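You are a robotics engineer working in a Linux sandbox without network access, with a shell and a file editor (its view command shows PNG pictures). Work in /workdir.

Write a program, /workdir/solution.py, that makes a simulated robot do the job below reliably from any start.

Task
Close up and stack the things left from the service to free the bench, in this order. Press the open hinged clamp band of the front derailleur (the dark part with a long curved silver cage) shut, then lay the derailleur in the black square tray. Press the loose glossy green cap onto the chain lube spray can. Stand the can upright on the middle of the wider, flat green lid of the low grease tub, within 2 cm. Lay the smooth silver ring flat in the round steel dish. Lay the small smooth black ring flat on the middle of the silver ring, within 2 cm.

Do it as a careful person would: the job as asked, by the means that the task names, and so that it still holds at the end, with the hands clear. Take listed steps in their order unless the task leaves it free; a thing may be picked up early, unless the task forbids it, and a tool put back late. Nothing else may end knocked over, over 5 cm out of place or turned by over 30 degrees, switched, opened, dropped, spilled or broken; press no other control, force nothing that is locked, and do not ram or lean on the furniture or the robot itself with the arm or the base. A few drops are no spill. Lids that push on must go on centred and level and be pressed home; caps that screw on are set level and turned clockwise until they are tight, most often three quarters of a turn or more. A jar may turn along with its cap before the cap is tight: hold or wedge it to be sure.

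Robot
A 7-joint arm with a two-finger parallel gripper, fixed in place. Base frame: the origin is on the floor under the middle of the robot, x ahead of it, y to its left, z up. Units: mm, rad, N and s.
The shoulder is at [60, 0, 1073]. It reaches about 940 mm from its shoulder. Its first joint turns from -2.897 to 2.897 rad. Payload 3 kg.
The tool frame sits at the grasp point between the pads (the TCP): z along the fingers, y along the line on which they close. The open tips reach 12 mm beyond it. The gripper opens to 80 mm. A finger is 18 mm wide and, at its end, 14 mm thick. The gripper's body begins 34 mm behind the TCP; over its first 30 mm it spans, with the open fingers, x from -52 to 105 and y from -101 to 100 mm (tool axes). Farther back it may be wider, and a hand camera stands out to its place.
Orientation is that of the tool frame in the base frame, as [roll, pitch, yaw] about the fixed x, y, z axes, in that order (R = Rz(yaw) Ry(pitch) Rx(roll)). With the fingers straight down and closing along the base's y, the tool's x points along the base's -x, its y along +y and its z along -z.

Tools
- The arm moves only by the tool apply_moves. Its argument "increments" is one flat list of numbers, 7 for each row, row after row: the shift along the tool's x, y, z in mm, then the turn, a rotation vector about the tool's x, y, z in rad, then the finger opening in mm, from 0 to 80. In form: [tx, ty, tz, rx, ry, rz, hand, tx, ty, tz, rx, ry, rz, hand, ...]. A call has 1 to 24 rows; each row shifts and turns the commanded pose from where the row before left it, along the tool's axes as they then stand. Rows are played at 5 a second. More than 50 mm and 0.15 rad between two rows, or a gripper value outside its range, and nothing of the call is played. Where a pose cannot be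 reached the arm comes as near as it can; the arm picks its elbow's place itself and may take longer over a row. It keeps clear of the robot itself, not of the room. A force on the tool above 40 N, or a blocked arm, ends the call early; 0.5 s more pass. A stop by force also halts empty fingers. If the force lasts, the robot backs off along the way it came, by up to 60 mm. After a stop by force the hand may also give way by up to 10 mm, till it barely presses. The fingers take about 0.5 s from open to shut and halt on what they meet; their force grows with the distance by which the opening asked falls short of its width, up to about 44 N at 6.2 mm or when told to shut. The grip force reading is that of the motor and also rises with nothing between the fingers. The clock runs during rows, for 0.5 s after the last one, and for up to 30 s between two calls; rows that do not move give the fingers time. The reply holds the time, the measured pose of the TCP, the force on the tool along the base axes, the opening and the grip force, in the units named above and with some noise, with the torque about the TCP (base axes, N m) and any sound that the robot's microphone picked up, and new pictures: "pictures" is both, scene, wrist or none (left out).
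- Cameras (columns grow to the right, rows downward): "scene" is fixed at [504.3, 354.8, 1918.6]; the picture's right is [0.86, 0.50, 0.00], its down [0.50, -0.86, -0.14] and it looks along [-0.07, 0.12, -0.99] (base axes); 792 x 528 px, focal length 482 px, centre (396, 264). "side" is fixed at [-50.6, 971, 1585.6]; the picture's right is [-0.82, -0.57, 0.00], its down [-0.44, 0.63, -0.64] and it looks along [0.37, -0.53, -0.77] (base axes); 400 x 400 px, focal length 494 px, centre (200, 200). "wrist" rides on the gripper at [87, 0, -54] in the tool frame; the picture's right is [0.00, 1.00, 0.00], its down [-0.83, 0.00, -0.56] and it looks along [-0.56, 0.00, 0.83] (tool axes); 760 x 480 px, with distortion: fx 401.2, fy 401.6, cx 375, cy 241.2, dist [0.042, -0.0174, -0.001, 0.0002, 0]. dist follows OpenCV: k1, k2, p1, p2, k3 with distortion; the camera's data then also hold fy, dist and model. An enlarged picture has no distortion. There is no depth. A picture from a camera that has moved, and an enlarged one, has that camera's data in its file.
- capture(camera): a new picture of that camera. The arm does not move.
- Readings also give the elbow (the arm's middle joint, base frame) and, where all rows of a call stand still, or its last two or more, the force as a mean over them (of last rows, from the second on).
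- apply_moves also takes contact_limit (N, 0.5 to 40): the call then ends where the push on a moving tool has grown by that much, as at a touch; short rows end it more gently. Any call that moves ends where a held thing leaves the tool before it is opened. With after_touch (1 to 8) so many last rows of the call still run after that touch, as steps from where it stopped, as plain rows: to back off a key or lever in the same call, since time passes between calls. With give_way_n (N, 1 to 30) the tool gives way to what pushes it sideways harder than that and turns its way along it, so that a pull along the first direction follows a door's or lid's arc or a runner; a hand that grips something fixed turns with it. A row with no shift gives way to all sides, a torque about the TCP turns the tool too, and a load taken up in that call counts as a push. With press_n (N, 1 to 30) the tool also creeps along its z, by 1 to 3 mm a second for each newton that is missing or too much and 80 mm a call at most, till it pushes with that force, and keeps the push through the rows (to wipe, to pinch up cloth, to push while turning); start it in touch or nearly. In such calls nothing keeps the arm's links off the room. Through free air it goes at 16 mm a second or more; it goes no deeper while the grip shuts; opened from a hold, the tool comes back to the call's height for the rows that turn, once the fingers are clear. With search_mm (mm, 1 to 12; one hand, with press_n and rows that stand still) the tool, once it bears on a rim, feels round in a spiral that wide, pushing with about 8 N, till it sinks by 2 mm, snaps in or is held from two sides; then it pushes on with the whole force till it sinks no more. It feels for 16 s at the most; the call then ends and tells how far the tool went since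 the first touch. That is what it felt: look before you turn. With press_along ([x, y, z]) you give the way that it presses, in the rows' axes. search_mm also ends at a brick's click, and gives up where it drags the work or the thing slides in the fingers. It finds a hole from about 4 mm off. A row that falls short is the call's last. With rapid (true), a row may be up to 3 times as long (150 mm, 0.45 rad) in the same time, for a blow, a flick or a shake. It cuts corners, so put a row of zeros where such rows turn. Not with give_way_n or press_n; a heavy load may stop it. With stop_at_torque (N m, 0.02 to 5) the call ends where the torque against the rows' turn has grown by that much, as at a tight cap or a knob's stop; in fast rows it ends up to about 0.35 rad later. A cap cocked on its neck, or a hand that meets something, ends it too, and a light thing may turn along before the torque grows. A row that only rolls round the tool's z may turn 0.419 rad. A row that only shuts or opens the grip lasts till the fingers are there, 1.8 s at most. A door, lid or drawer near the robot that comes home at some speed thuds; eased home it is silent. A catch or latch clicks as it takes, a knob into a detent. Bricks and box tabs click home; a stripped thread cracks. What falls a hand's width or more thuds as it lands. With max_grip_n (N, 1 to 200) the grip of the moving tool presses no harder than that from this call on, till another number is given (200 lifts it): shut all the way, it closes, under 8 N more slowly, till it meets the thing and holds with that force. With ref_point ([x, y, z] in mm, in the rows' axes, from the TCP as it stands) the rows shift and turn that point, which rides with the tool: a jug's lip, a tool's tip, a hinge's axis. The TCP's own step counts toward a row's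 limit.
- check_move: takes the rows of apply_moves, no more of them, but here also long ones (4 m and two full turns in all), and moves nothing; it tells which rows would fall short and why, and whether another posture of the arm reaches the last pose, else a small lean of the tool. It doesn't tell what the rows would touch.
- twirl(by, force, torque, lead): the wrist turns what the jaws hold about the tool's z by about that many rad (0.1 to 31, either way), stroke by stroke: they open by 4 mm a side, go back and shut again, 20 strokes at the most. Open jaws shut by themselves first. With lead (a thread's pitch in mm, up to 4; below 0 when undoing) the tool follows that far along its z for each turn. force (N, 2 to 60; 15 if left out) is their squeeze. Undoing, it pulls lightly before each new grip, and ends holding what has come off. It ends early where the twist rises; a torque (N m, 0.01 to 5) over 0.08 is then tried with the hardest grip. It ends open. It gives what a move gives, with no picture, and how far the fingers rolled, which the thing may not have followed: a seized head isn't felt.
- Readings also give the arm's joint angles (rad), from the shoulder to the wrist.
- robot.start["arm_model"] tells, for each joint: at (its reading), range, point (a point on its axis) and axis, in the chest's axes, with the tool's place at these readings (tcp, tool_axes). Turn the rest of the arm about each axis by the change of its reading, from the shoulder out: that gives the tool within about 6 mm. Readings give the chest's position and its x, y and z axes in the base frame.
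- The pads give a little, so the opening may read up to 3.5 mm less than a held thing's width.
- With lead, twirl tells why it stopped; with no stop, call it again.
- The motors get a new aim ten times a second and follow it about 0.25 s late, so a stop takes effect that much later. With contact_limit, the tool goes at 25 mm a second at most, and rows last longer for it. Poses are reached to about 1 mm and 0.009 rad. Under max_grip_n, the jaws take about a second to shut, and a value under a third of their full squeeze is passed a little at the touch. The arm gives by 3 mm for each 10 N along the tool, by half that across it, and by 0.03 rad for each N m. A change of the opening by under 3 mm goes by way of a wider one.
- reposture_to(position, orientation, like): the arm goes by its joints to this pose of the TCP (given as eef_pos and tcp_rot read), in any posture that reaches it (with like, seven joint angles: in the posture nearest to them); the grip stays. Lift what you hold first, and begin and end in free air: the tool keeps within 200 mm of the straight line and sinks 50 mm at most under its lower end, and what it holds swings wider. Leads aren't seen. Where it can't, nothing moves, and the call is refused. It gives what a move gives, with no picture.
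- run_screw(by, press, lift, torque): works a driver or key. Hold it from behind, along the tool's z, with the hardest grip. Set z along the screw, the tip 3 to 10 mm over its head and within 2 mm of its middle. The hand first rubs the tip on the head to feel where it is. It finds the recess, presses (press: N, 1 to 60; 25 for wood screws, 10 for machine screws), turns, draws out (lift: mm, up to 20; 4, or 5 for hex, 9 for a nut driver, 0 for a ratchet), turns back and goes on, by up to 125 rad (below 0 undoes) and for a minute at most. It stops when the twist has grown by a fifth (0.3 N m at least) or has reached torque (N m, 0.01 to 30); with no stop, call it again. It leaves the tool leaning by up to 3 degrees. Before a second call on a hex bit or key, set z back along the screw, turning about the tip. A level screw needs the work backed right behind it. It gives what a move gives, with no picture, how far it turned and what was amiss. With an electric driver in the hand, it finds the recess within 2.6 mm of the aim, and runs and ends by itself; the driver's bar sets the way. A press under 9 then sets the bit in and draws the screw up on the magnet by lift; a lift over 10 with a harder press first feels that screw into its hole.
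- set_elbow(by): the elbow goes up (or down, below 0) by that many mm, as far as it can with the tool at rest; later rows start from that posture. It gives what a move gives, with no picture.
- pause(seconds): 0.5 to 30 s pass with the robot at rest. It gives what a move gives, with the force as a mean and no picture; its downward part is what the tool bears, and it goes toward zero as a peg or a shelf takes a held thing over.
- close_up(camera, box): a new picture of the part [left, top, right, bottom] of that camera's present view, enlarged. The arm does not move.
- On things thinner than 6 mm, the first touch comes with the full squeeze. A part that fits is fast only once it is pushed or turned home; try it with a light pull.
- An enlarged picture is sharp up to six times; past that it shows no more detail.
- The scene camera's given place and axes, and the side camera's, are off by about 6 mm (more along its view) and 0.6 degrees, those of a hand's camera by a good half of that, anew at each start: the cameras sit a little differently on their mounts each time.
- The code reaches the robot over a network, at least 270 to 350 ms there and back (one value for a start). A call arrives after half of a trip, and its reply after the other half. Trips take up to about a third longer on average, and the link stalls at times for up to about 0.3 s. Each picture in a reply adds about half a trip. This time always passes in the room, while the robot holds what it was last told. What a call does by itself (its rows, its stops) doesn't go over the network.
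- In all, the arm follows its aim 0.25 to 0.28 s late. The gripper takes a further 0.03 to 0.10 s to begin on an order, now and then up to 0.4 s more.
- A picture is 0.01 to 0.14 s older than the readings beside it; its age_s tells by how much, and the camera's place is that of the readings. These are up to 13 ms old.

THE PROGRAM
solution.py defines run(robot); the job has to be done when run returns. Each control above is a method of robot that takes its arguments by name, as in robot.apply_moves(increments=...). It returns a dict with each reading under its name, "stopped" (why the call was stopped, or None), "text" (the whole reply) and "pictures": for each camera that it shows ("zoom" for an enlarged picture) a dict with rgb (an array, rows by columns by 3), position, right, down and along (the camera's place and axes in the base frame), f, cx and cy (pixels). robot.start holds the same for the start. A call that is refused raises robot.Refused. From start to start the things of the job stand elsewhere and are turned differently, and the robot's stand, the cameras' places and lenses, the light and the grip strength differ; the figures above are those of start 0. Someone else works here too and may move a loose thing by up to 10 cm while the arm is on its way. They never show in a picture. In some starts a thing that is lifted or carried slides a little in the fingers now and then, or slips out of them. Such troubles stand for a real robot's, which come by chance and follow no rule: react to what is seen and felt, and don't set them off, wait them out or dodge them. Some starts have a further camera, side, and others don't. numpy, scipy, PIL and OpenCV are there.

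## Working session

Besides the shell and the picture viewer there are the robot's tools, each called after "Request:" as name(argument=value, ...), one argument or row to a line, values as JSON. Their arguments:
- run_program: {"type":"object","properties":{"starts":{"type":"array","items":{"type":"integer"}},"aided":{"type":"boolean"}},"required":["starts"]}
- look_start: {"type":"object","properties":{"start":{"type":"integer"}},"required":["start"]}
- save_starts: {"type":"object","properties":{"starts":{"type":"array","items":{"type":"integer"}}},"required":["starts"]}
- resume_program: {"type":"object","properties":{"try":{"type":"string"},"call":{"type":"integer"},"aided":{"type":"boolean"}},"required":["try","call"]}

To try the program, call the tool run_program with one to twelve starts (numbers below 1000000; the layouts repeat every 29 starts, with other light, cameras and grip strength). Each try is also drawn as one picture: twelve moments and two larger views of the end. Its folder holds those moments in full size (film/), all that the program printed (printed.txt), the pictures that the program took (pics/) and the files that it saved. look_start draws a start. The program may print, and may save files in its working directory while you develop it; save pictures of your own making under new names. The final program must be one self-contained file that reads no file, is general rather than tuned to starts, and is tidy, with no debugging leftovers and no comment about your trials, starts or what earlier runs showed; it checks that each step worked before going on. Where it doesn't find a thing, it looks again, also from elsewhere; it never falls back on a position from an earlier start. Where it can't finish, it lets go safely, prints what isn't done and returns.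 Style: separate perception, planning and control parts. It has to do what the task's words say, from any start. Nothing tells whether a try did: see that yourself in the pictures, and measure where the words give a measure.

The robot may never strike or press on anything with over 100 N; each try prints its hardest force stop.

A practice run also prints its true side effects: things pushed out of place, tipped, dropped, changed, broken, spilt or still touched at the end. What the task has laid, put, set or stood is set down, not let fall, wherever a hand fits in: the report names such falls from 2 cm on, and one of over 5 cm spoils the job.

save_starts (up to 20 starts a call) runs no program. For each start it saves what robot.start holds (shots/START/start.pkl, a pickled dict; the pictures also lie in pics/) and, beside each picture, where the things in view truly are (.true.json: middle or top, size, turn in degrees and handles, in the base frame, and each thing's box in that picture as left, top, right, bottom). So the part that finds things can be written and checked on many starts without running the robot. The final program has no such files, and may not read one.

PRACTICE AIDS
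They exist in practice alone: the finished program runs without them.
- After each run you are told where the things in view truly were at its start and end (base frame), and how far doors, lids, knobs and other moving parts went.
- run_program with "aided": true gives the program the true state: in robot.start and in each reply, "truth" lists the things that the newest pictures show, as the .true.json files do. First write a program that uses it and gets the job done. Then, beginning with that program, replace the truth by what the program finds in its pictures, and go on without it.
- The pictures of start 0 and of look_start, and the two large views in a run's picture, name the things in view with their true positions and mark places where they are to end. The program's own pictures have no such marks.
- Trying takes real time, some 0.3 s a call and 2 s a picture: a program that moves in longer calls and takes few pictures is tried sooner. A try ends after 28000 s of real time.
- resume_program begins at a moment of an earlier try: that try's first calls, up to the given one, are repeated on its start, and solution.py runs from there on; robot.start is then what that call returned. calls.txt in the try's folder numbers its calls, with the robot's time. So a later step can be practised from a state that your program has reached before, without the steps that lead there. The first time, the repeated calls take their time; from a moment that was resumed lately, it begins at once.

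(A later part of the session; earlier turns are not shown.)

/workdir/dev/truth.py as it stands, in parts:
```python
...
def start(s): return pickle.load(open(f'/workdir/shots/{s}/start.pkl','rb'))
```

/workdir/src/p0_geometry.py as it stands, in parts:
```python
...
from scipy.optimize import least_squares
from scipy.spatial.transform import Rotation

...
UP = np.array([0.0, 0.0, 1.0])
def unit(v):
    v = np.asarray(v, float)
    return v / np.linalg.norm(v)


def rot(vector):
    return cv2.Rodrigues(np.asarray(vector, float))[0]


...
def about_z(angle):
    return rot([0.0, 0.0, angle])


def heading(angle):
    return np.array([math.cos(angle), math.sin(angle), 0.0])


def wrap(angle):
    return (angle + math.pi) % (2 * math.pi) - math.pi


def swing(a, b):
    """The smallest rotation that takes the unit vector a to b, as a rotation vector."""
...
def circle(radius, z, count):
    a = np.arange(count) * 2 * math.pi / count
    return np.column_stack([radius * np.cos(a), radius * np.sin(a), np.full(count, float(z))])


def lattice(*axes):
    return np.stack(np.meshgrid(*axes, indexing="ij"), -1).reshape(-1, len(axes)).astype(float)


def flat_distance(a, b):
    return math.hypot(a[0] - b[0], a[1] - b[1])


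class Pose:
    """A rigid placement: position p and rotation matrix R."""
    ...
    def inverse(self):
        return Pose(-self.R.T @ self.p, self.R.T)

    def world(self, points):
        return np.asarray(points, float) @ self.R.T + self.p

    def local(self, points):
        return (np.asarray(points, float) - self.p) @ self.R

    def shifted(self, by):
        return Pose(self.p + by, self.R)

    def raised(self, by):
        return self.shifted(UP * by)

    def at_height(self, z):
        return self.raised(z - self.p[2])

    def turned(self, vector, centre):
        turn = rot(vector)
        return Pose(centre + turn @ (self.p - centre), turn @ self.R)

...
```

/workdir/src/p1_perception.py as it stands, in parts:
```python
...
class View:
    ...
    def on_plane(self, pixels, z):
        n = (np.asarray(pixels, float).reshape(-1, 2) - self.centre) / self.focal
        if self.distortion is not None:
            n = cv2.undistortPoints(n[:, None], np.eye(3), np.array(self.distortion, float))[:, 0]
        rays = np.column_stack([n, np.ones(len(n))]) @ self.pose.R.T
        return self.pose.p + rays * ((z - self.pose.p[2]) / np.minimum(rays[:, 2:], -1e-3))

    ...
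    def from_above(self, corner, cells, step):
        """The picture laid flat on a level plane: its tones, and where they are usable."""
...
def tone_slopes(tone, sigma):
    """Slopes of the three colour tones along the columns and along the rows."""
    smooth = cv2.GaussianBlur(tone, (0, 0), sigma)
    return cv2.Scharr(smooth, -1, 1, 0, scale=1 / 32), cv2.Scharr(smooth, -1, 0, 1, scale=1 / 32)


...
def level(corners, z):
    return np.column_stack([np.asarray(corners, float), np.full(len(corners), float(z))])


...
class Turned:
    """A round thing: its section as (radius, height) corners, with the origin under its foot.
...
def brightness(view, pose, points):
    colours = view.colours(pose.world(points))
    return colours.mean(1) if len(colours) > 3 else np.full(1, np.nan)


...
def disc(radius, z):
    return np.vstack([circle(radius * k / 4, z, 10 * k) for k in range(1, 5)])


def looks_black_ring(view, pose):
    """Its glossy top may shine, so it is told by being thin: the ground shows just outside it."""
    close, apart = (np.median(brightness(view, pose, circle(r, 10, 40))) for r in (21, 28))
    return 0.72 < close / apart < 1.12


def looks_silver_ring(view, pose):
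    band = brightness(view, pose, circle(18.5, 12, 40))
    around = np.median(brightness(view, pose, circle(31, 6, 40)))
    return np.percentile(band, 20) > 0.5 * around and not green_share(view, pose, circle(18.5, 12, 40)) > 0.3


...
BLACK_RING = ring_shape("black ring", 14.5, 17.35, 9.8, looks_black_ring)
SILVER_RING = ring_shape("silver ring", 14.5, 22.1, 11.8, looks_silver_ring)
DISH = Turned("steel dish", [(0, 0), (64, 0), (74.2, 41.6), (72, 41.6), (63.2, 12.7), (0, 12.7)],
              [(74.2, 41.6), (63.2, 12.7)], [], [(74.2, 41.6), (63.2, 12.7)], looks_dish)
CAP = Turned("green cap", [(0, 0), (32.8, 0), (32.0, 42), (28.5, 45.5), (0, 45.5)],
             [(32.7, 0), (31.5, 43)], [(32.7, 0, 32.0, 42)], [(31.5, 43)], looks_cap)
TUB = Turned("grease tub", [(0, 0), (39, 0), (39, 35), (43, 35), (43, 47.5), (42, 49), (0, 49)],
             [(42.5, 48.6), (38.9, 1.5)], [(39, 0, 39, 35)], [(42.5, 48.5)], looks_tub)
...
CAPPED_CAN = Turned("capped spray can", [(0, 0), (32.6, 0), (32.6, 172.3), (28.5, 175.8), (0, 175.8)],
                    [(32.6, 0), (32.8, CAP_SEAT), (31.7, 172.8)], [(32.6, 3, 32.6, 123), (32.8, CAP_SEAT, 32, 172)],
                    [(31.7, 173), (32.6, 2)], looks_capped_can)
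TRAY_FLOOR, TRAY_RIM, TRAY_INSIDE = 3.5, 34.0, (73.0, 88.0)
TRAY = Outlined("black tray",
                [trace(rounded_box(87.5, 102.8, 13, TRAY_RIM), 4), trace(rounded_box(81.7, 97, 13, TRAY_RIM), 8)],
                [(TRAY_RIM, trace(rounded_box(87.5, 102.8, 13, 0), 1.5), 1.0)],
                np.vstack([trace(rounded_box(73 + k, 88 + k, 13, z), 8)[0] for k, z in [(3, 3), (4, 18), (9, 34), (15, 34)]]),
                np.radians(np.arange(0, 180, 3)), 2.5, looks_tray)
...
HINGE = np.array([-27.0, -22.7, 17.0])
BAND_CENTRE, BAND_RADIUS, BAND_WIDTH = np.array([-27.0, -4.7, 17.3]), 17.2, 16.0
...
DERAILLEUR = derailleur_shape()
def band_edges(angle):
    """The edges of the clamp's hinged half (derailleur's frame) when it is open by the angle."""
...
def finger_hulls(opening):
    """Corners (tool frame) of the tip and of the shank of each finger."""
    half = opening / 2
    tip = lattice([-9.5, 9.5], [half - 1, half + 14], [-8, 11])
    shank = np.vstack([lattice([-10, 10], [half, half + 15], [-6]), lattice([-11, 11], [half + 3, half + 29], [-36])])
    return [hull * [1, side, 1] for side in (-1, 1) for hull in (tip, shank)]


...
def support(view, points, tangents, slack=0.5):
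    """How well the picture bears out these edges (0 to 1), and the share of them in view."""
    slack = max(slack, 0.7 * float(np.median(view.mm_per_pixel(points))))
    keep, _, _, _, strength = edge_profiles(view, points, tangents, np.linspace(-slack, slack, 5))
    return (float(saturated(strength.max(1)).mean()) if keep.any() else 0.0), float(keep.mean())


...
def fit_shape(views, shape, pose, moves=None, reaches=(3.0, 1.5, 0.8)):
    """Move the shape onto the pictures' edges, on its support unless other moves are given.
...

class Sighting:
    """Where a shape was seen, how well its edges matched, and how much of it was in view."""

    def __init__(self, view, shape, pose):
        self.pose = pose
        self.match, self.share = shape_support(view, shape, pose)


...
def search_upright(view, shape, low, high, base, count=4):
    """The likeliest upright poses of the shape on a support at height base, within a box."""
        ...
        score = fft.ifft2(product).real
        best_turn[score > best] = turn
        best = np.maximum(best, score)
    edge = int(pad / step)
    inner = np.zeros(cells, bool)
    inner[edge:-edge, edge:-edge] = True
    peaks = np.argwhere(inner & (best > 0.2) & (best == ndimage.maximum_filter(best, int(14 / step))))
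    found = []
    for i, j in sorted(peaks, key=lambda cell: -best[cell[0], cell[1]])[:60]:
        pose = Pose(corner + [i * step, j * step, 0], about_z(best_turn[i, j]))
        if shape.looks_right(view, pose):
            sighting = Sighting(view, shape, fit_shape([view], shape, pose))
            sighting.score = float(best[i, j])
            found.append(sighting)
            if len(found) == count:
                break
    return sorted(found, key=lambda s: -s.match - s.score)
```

```bash
cd /workdir && python - <<'EOF'
s=open('src/p1_perception.py').read()
a=s.index('def looks_black_ring'); b=s.index('def looks_silver_ring')
s=s[:a]+'''def looks_black_ring(view, pose):
    """Its glossy top may shine, so it is told by being thin: the ground shows in and around it."""
    close, apart = (np.median(brightness(view, pose, circle(r, 10, 40))) for r in (21, 28))
    hole = np.percentile(brightness(view, pose, disc(10, 10)), 80)
    return 0.68 < close / apart < 1.05 and 0.78 < close / hole < 1.45


'''+s[b:]
a=s.index('    for i, j in sorted(peaks')
s=s[:a]+'''    for i, j in sorted(peaks, key=lambda cell: -best[cell[0], cell[1]])[:30]:
        pose = Pose(corner + [i * step, j * step, 0], about_z(best_turn[i, j]))
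        sighting = Sighting(view, shape, fit_shape([view], shape, pose), float(best[i, j]))
        if shape.looks_right(view, sighting.pose):
            found.append(sighting)
            if len(found) == count:
                break
    return sorted(found, key=lambda s: -s.match - s.score)


def band_opening(view, pose):
    """The angle by which the derailleur's band stands open in the picture."""
    angles = np.radians(np.arange(0, 111, 10))
    edges = [band_edges(angle) for angle in angles]
    return angles[np.argmax([support(view, pose.world(p), t @ pose.R.T)[0] for p, t in edges])]


def held_pose(view, shape, expected, tool):
    """Where a held thing is: between the pads it can only slide and turn about their line."""
    x, y, z = tool.R.T
    moves = np.array([[*x, 0, 0, 0], [*z, 0, 0, 0], [0, 0, 0, *y]])
    best = still = Sighting(view, shape, expected)
    for reaches in (3.0, 1.5, 0.8), (10.0, 6.0, 3.0, 1.5, 0.8):
        trial = Sighting(view, shape, fit_shape([view], shape, expected, moves, reaches))
        if trial.match > best.match + (0.08 if best is still else 0.02):
            best = trial
    return best.pose


def clutter(view, centre, half):
    """Points of a level square on which the picture shows the edges of other things."""
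    corner = centre - [half, half, 0]
    tone, usable = view.from_above(corner, (int(half * 2), int(half * 2)), 1.0)
    strength = np.hypot(*tone_slopes(tone, 1.0)).mean(2) * cv2.erode(usable.astype(np.uint8), np.ones((7, 7)))
    if not strength.any():
        return np.zeros((0, 3))
    busy = strength > 3 * np.percentile(strength[strength > 0], 40) + 0.025
    cells = np.argwhere(cv2.blur(busy.astype(np.float32), (3, 3))[::3, ::3] > 0.3) * 3
    return level(cells, 0) + corner


# ---------------------------------------------------------------------------- calibration


def peak_offset(scores):
    """The place of the highest score, between cells, and how firm it is in each direction."""
    i, j = np.unravel_index(scores.argmax(), scores.shape)
    if scores[i, j] < 0.7 or min(i, j) == 0 or max(i, j) == len(scores) - 1:
        return None
    q = scores[i - 1:i + 2, j - 1:j + 2]
    cross = (q[2, 2] + q[0, 0] - q[0, 2] - q[2, 0]) / 4
    bend = -np.array([[q[2, 1] + q[0, 1] - 2 * q[1, 1], cross], [cross, q[1, 2] + q[1, 0] - 2 * q[1, 1]]])
    firmness, directions = np.linalg.eigh(bend)
    if firmness[0] < 1e-4:
        return None
    fraction = np.linalg.solve(bend, [q[2, 1] - q[0, 1], q[1, 2] - q[1, 0]]) / 2
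    if np.abs(fraction).max() > 1.5:
        return None
    return np.array([i, j]) - len(scores) // 2 + fraction, (directions * np.sqrt(firmness / firmness[1])).T


def grain_ties(views, centre, reach, half=220, patch=16):
    """Pairs of rays from two pictures that meet the same spot of the bench's grain."""
    corner, flats, ties = centre - [half, half, 0], [], []
    for view in views:
        tone, usable = view.from_above(corner, (2 * half, 2 * half), 1.0)
        grey = tone.mean(2)
        dark = ndimage.maximum_filter(grey < np.percentile(grey, 80) - 0.7, 9)
        grain = cv2.GaussianBlur(grey, (0, 0), 0.8) - cv2.GaussianBlur(grey, (0, 0), 4)
        flats.append((view, grain, ndimage.minimum_filter(usable & ~dark, 2 * patch)))
    spots = lattice(*[np.arange(patch + reach, 2 * half - patch - reach, 20)] * 2).astype(int)
    for k, (first, grain, plain) in enumerate(flats):
        for second, other, also_plain in flats[k + 1:]:
            for i, j in spots[(plain & also_plain)[spots[:, 0], spots[:, 1]]]:
                wide = patch + reach
                peak = peak_offset(cv2.matchTemplate(other[i - wide:i + wide, j - wide:j + wide],
                                                     grain[i - patch:i + patch, j - patch:j + patch],
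                                                     cv2.TM_CCOEFF_NORMED))
                if peak:
                    spot = corner + [i, j, 0]
                    rays = first.pose.local(spot), second.pose.local(spot + [*peak[0], 0])
                    ties.append(([first.given.p, second.given.p], [first.given.R, second.given.R], rays, peak[1]))
    return [np.array(column) for column in zip(*ties)]


def calibrate(views, centre):
    """The hand camera's mount correction and the bench's height, or None if they stay unsure."""
    x = np.append(np.zeros(6), centre[2])
    for reach in (28, 5):
        for view in views:
            view.pose = view.given @ Pose(x[:3], rot(x[3:6] / 300))
        ties = grain_ties(views, np.append(centre[:2], x[6]), reach)
        if not ties or len(ties[0]) < 40:
            return None
        places, axes, rays, firmness = ties

        def misfit(y):
            eyes = places + axes @ y[:3]
            lines = np.einsum("nkij,nkj->nki", axes, rays @ rot(y[3:6] / 300).T)
            spots = (eyes + lines * (y[6] - eyes[..., 2:]) / lines[..., 2:])[..., :2]
            return np.append(np.einsum("nij,nj->ni", firmness, spots[:, 0] - spots[:, 1]), 0.02 * y[:6])

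        for scale in (3.0, 1.0, 0.3):
            x = least_squares(misfit, x, loss="cauchy", f_scale=scale).x
    if np.median(np.abs(misfit(x))) > 0.3:
        return None
    return Pose(x[:3], rot(x[3:6] / 300)), x[6]


# ---------------------------------------------------------------------------- the bench

CARRIERS = {TRAY: (TRAY_FLOOR, 85), DISH: (DISH_FLOOR, 60), TUB: (TUB.height, 32), SILVER_RING: (SILVER_RING.height, 14)}
MAY_REST_ON = {DERAILLEUR: [TRAY], CAP: [DISH, TUB], CAPPED_CAN: [TUB], SILVER_RING: [DISH],
               BLACK_RING: [DISH, SILVER_RING]}


class Bench:
    """What is known of the bench: its height, and where each thing was last seen."""

    def __init__(self):
        self.height = 760.0  # A usual workbench, until calibration has measured this one.
        self.poses = {}

    def set_height(self, height):
        self.poses = {shape: pose.raised(height - self.height) for shape, pose in self.poses.items()}
        self.height = height

    def supports(self, shape):
        """The top, middle and radius of each known thing on which this shape may rest."""
        return [(self.poses[c].p[2] + CARRIERS[c][0], self.poses[c].p, CARRIERS[c][1])
                for c in MAY_REST_ON.get(shape, []) if c in self.poses]

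    def rest_height(self, shape, point):
        return max([self.height] + [top for top, middle, radius in self.supports(shape)
                                    if flat_distance(point, middle) < radius])

    def candidates(self, view, shape, low, high):
        """Sightings of the shape within a box, on the bench or on what may carry it."""
        found = search_upright(view, shape, low, high, self.height)
        for top, middle, radius in self.supports(shape):
            if np.all(middle[:2] + radius > low) and np.all(middle[:2] - radius < high):
                found += search_upright(view, shape, middle[:2] - radius, middle[:2] + radius, top, 2)
        return [s for s in found if abs(self.rest_height(shape, s.pose.p) - s.pose.p[2]) < 1]

    def leads(self, view, shape, middle, reach):
        """Likely places of the shape in a far picture, the likeliest first."""
        corners = view.on_plane(lattice([0, view.width], [0, view.height]), self.height)[:, :2]
        low, high = np.maximum(corners.min(0), middle[:2] - reach), np.minimum(corners.max(0), middle[:2] + reach)
        if np.any(high - low < 50):
            return []
        found = [s for s in self.candidates(view, shape, low, high) if flat_distance(s.pose.p, middle) < reach]
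        return sorted([s for s in found if s.match + s.score > 1.1], key=lambda s: -s.match - s.score)

    def recognise(self, view, shape, around, reach):
        """Look for the shape near a point of a close picture, and note where it is."""
        found = [s for s in self.candidates(view, shape, around[:2] - reach, around[:2] + reach) if s.share > 0.5]
        if shape in self.poses:
            again = Sighting(view, shape, fit_shape([view], shape, self.poses[shape]))
            if again.share > 0.25 and again.match > max([s.match - 0.03 for s in found] + [0]):
                found = [again]
        best = max(found, key=lambda s: s.match, default=None)
        if best is None or best.match < SURE_MATCH:
            return None
        self.poses[shape] = best.pose
        return best.pose
'''
s=s.replace('''    """Where a shape was seen, how well its edges matched, and how much of it was in view."""

    def __init__(self, view, shape, pose):
        self.pose = pose
''','''    """Where a shape was seen: its score in the search, its edges' match and the share in view."""

    def __init__(self, view, shape, pose, score=0.0):
        self.pose, self.score = pose, score
''')
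s=s.replace('''DISH = Turned(''','''DISH_FLOOR = 13.2
DISH = Turned(''')
s=s.replace('''class Sighting:''','''SURE_MATCH = 0.6


class Sighting:''')
open('src/p1_perception.py','w').write(s)
EOF
cat > src/p2_planning.py <<'EOF'


# ======================================================================================
# Planning: what the arm reaches, what the hand clears, and how things are held and placed
# ======================================================================================

FINGER_TIP, PALM = 12.0, 34.0
CLUTTER_HEIGHT, TRAVEL_HEIGHT = 45.0, 265.0
BEARINGS = np.radians(np.arange(0, 360, 15))


def tool_axes(bearing, lean=0.0):
    """Fingers down, the camera's side towards the bearing; lean tips the fingers that way."""
    return about_z(bearing) @ rot([0.0, -lean, 0.0]) @ np.diag([1.0, -1.0, -1.0])


class ArmModel:
    """The arm's joints: which tool poses it reaches with its elbow up, and the ways between them."""

    def __init__(self, start):
        model, chest = start["arm_model"], np.array(start["chest position"])
        self.angles, self.limits = np.array(model["at"]), np.array(model["range"])
        self.points, self.axes = np.array(model["point"]) + chest, [unit(a) for a in model["axis"]]
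        self.tool = Pose(np.array(model["tcp"]) + chest, np.array(model["tool_axes"]).T)
        self.shoulder, self.middle_roll = self.points[0], self.limits[6].mean()

    def forward(self, angles):
        """The tool's pose, and a point on and the direction of each joint's axis."""
        moved, points, axes = Pose(), [], []
        for point, axis, change in zip(self.points, self.axes, angles - self.angles):
            points.append(moved.world(point))
            axes.append(moved.R @ axis)
            turn = rot(axis * change)
            moved = moved @ Pose(point - turn @ point, turn)
        return moved @ self.tool, np.array(points), np.array(axes)

    def solve(self, pose):
        """Joint angles for a tool pose with the upper arm unturned, or None."""
        _, azimuth, _, _, _, roll = self.split(pose)
        angles = np.array([azimuth, 0.5, 0.0, 1.7, 0.0, 0.8, roll])
        low, high = self.limits[:, 0] + 0.08, self.limits[:, 1] - 0.08
        low[3], low[5] = 0.6, 0.12
        for _ in range(25):
            tool, points, axes = self.forward(angles)
            error = np.append((pose.p - tool.p) / 300, cv2.Rodrigues(pose.R @ tool.R.T)[0])
            if np.linalg.norm(error) < 2e-3:
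                return angles
            jacobian = np.vstack([np.cross(axes, tool.p - points).T / 300, axes.T]) * [1, 1, 0, 1, 1, 1, 1]
            step = jacobian.T @ np.linalg.solve(jacobian @ jacobian.T + 1e-3 * np.eye(6), error)
            angles = np.clip(angles + step * min(1.0, 0.5 / np.abs(step).max()), low, high)
        return None

    def strain(self, pose):
        """A cost that grows as the pose takes the joints near their ends; infinite beyond them."""
        q = self.solve(pose)
        if q is None:
            return math.inf
        excess = [1.5 * (abs(q[6] - self.middle_roll) - 1.9), 5 * (1.1 - q[3]), 3 * (0.5 - q[5]), abs(q[4]) - 0.8]
        return float(np.sum(np.maximum(excess, 0) ** 2))

    def split(self, pose):
        """A tool pose as radius, azimuth, height, two angles of lean and the wrist's roll."""
        x, y, _ = pose.p - self.shoulder
        azimuth = math.atan2(y, x)
        R = about_z(-azimuth) @ pose.R
        lean = swing(-UP, R[:, 2])
        roll = math.pi - Pose(R=rot(-lean) @ R).yaw
        return np.array([math.hypot(x, y), azimuth, pose.p[2], *lean[:2], wrap(roll - self.middle_roll) + self.middle_roll])

    def join(self, parts):
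        radius, azimuth, z, lean_x, lean_y, roll = parts
        R = about_z(azimuth) @ rot([lean_x, lean_y, 0.0]) @ tool_axes(math.pi - roll)
        return Pose(self.shoulder + radius * heading(azimuth), R).at_height(z)

    def between(self, start, end, shares):
        a, b = self.split(start), self.split(end)
        return [self.join(a + (b - a) * share) for share in shares]

    def leg(self, start, end, pace):
        """Poses from start to end, at most pace apart, that ease in and out."""
        marks = self.between(start, end, np.linspace(0, 1, 7))
        shift, turn = 6 * np.max([a.gap(b) for a, b in zip(marks, marks[1:])], axis=0)
        count = max(1, math.ceil(math.pi / 2 * max(shift / pace, turn / 0.14)))
        return self.between(start, end, (1 - np.cos(np.arange(1, count + 1) * math.pi / count)) / 2)

    def leaned_out(self, pose, angle):
        """The pose with the fingers tipped away from the shoulder, which adds to the reach."""
        return pose.turned(angle * heading(self.split(pose)[1] - math.pi / 2), pose.p)


class Hold:
    """A thing in the hand: its shape, its pose in the tool's frame, and where it was taken."""

    def __init__(self, shape, pose, origin=None):
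        self.shape, self.pose, self.origin = shape, pose, origin

    def tool_for(self, thing):
        return thing @ self.pose.inverse()


def hand_boxes(opening):
    """The hand as boxes (low corner, high corner) in the tool's frame: fingers, then the rest."""
    fingers = [(hull.min(0), hull.max(0)) for hull in finger_hulls(opening)]
    body = [((-33, -102, -105), (33, 102, -PALM)), ((-54, -40, -105), (0, 40, -PALM - 4)),
            ((0, -50, -95), (106, 50, -PALM)), ((-55, -55, -215), (55, 55, -105)), ((-95, -95, -330), (95, 95, -165))]
    return np.array(fingers + body, float)


def box_distances(boxes, points):
    """The distance from each box to each point."""
    beyond = np.maximum(np.maximum(boxes[:, :1] - points, points - boxes[:, 1:]), 0)
    return np.linalg.norm(beyond, axis=2)


def round_grips(shape, leans):
    """Ways to hold an upright round thing from above: (cost, TCP in the thing's frame)."""
    grips = []
    for lean in leans:
        depth = min(23.0, (PALM - 4 - 32 * math.sin(lean)) / math.cos(lean))
        lowest = FINGER_TIP * math.cos(lean) + 9 * math.sin(lean) + 1.5
        grips.append((4 * lean, Pose([0, 0, max(shape.height - depth, lowest)], tool_axes(0, lean))))
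    return grips


CLAMP_SIDES = [tool_axes(math.pi / 2), tool_axes(-math.pi / 2)]
GRIPS = {DERAILLEUR: [(0.0, Pose([HINGE[0], -14, 24], R)) for R in CLAMP_SIDES],
         CAP: round_grips(CAP, [0, 0.15, 0.3, 0.42, 0.54, 0.66]),
         CAPPED_CAN: round_grips(CAPPED_CAN, [0, 0.15, 0.3, 0.42, 0.54, 0.66]),
         SILVER_RING: round_grips(SILVER_RING, [0, 0.15]), BLACK_RING: round_grips(BLACK_RING, [0, 0.15])}
GRIP_WIDTH = {DERAILLEUR: BAND_WIDTH, CAP: 65.0, CAPPED_CAN: 65.0, SILVER_RING: 44.2, BLACK_RING: 34.7}
GRIP_PLAY = {DERAILLEUR: 10.0, CAP: 15.0, CAPPED_CAN: 15.0, SILVER_RING: 14.0, BLACK_RING: 14.0}


def band_stroke():
    """TCP points (derailleur's frame) at which the shut fingers swing the band nearly shut.

    The fingers' near edge first pushes the lug over the top; their far edge then bears on the bow.
    """
    lug = [Pose(HINGE, rot([a, 0, 0])).world([0, 39, 4]) + [0, -9, 12.5] for a in np.radians(np.arange(100, 39, -5))]
    bow = [Pose(HINGE, rot([-a, 0, 0])).world([0, 11, 28.5]) + [0, 9, 12.5] for a in np.radians(np.arange(5, 36, 5))]
    return [lug[0] - [0, 7.5, 0.7]] + lug + bow


BAND_PRESSED = BAND_CENTRE + UP * (BAND_RADIUS + 12.8)


class Planner:
    """Chooses tool poses and routes from what is known of the bench."""

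    def __init__(self, model, bench):
        self.model, self.bench = model, bench

    def surroundings(self, near, reach, without=()):
        skins = [pose.world(shape.skin) for shape, pose in self.bench.poses.items()
                 if shape not in without and flat_distance(pose.p, near) < reach + shape.radius]
        return np.vstack(skins + [np.full((1, 3), 1e5)])

    def crowding(self, tool, opening, without, litter=None):
        """A cost for how near the hand comes to other things, at a pose and on the way down to it."""
        boxes, points = hand_boxes(opening), self.surroundings(tool.p, 350, without)
        gap = min(box_distances(boxes, tool.raised(rise).local(points)).min() for rise in (0, 40, 90, 150))
        cost = math.inf if gap < 1.5 else 6 * max(0.0, 1 - gap / 35) ** 3
        if litter is not None and len(litter):
            gaps = box_distances(boxes[[0, 2]], tool.local(level(litter[:, :2], tool.p[2]))).min(0)
            cost += min(3.0, 0.2 * np.maximum(0, 1 - gaps / 10).sum())
        return cost

    def best(self, options, start, opening, without, litter=None):
        """The cheapest of the options (cost, tool pose, ...), with its whole cost first."""
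        roll = self.model.split(start)[5]
        ranked = sorted([(option[0] + 0.15 * abs(self.model.split(option[1])[5] - roll), k)
                         for k, option in enumerate(options)])
        best = (math.inf,)
        for cost, k in ranked:
            tool = options[k][1]
            for extra in (lambda: self.model.strain(tool), lambda: self.crowding(tool, opening, without, litter),
                          lambda: self.model.strain(tool.at_height(max(tool.p[2], self.bench.height + TRAVEL_HEIGHT)))):
                if cost < best[0]:
                    cost += extra()
            if cost < best[0]:
                best = (cost, *options[k][1:])
        return best

    def leaning(self, tools, costs=None):
        """Options for tool poses that may be tipped a little where the arm is short of reach."""
        return [(cost + 25 * angle, self.model.leaned_out(tool, angle))
                for tool, cost in zip(tools, costs or [0.0] * len(tools)) for angle in (0.0, 0.08, 0.16)]

    def pick(self, shape, grip, start, litter=None):
        """The cost and the tool pose for taking the thing with this grip."""
        pose = self.bench.poses[shape]
        if isinstance(shape, Turned):
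            options = [(0.0, Pose(pose.p, about_z(bearing)) @ grip) for bearing in BEARINGS]
        else:
            options = self.leaning([pose @ grip])
        return self.best(options, start, GRIP_WIDTH[shape] + GRIP_PLAY[shape], [shape], litter)

    def centred(self, hold, target, rise, start):
        """The cost and the tool pose for setting a round thing on the target's middle."""
        pose = self.bench.poses[target]
        options = [(0.0, hold.tool_for(Pose(pose.p + UP * rise, about_z(bearing)))) for bearing in BEARINGS]
        return self.best(options, start, GRIP_WIDTH[hold.shape] + GRIP_PLAY[hold.shape], [hold.shape, target])

    def in_tray(self, hold, wheels, start):
        """The cost and the tool pose for laying the derailleur on a free part of the tray's floor."""
        tray = self.bench.poses[TRAY]
        fingers = hold.pose.local(lattice([-10, 10], [-32, -14, 14, 32], [0]))
        low = np.vstack([DERAILLEUR.skin[DERAILLEUR.skin[:, 2] < 1], fingers, lattice([0, 12], [-36, -18, 0, 18], [0])])
        high = DERAILLEUR.skin[DERAILLEUR.skin[:, 2] > 30]
        body = hold.pose.local(np.vstack([lattice([-33, 33], [-102, 102], [0]), lattice([106], [-50, 50], [0])]))
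        places = lattice(np.arange(-45, 46, 5), np.arange(-60, 61, 5), [0])
        nearest = cKDTree(np.vstack([wheels[:, :2], [[1e4, 1e4]]]))
        tools, costs = [], []
        for turn in np.radians(np.arange(0, 360, 10)):
            foot, cage, hand = (places[:, None, :2] + (part @ about_z(turn).T)[:, :2] for part in (low, high, body))
            cost = (np.maximum(np.abs(foot) - TRAY_INSIDE + 10, 0).max((1, 2)) * 1.0
                    + np.maximum(9 - nearest.query(foot)[0], 0).sum(1) * 0.3
                    + np.maximum(np.abs(cage) - TRAY_INSIDE - 4, 0).max((1, 2)) * 0.06
                    + np.maximum(np.abs(hand) - TRAY_INSIDE - 35, 0).max((1, 2)) * 0.02
                    + np.linalg.norm(places, axis=1) * 0.01)
            ranges = np.linalg.norm((tray.world(places + about_z(turn) @ hold.pose.inverse().p) - self.model.shoulder)[:, :2], axis=1)
            for k in {cost.argmin(), (cost + np.maximum(ranges - 765, 0) * 0.1).argmin()}:
                tools.append(hold.tool_for(tray @ Pose(places[k] + UP * TRAY_FLOOR, about_z(turn))))
                costs.append(cost[k])
        return self.best(self.leaning(tools, costs), start, GRIP_WIDTH[DERAILLEUR] + 10, [DERAILLEUR, TRAY])

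    def grip(self, shape, place, start):
        """The grip that serves best both for taking the thing and for the given way of placing it."""
        best, best_cost = None, math.inf
        for cost, grip in GRIPS[shape]:
            if cost < best_cost:
                cost += self.pick(shape, grip, start)[0]
            if cost < best_cost:
                cost += place(Hold(shape, grip.inverse()))[0]
            if cost < best_cost:
                best, best_cost = grip, cost
        return best

    def band_press(self, start):
        """The cost and the tool pose at which the stroke on the band begins."""
        pose = self.bench.poses[DERAILLEUR]
        return self.best(self.leaning([pose @ Pose(band_stroke()[0], R) for R in CLAMP_SIDES]), start, 0, [DERAILLEUR])

    def viewpoint(self, point, camera, sight, axes):
        """The tool pose at travel height from which the point lies along sight (camera's frame)."""
        line = axes @ camera.R @ unit(sight)
        pose = Pose(point - axes @ camera.p, axes)
        return pose.shifted(line * (max(self.bench.height + TRAVEL_HEIGHT, point[2] + 170) - pose.p[2]) / line[2])

    def view_of(self, point, camera, start, held):
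        """The cost and a tool pose from which the hand camera sees the point; held things stay level."""
        if held:
            axes = [(0.0, about_z(bearing) @ start.R) for bearing in BEARINGS]
        else:
            axes = [(2 * abs(lean), tool_axes(bearing, lean)) for bearing in BEARINGS for lean in (0, 0.3, -0.25)]
        sight = [0, -0.35 if held else -0.1, 1]
        return self.best([(cost, self.viewpoint(point, camera, sight, R)) for cost, R in axes], start, 80, self.bench.poses)

    def calibration_views(self, point, camera):
        """Tool poses that show a point of the bench under well different rolls and leans."""
        back = self.model.split(Pose(point, tool_axes(0)))[1] + math.pi
        poses = []
        for roll, lean in (-2.6, 0.5), (-1.4, 0.0), (1.3, 0.25), (0.0, 0.0):
            trials = [self.viewpoint(point, camera, [0, -0.1, 1], tool_axes(back - roll * share, lean))
                      for share in (1.0, 0.8, 0.6, 0.4)]
            poses += [pose for pose in trials if self.model.strain(pose) < 1][:1]
        return poses

    def sweep(self):
        """Points that together cover the bench within reach, nearest to the known things first."""
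        points = [self.model.shoulder * [1, 1, 0] + radius * heading(azimuth) + UP * self.bench.height
                  for radius in (480, 760) for azimuth in np.arange(-1.5, 1.9, 240 / radius)]
        known = [pose.p for pose in self.bench.poses.values()] or [points[0]]
        return sorted(points, key=lambda point: min(flat_distance(point, other) for other in known))

    def crossing_height(self, start, goal, opening, hold):
        """The height at which the hand goes across: high when empty, low but clear with a load."""
        height = max(start.p[2], goal.p[2])
        if hold is None:
            return max(height, self.bench.height + TRAVEL_HEIGHT)
        way = self.model.between(start, goal, np.linspace(0, 1, 4 + int(flat_distance(start.p, goal.p) / 25)))
        load = hold.pose.world(hold.shape.hull)
        boxes = np.vstack([hand_boxes(opening), [[load.min(0), load.max(0)]]])
        sunk = max(pose.p[2] - pose.world(load)[:, 2].min() for pose in way)
        height = max(height, self.bench.height + CLUTTER_HEIGHT + sunk)
        points = self.surroundings(start.p, 2000, [hold.shape])
        while min(box_distances(boxes, pose.at_height(height).local(points)).min() for pose in way) < 9:
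            height += 10
        return height
EOF
sed -i 's/^from scipy.spatial.transform import Rotation/from scipy.spatial import cKDTree\nfrom scipy.spatial.transform import Rotation/' src/p0_geometry.py
```

```text
(no output)
```

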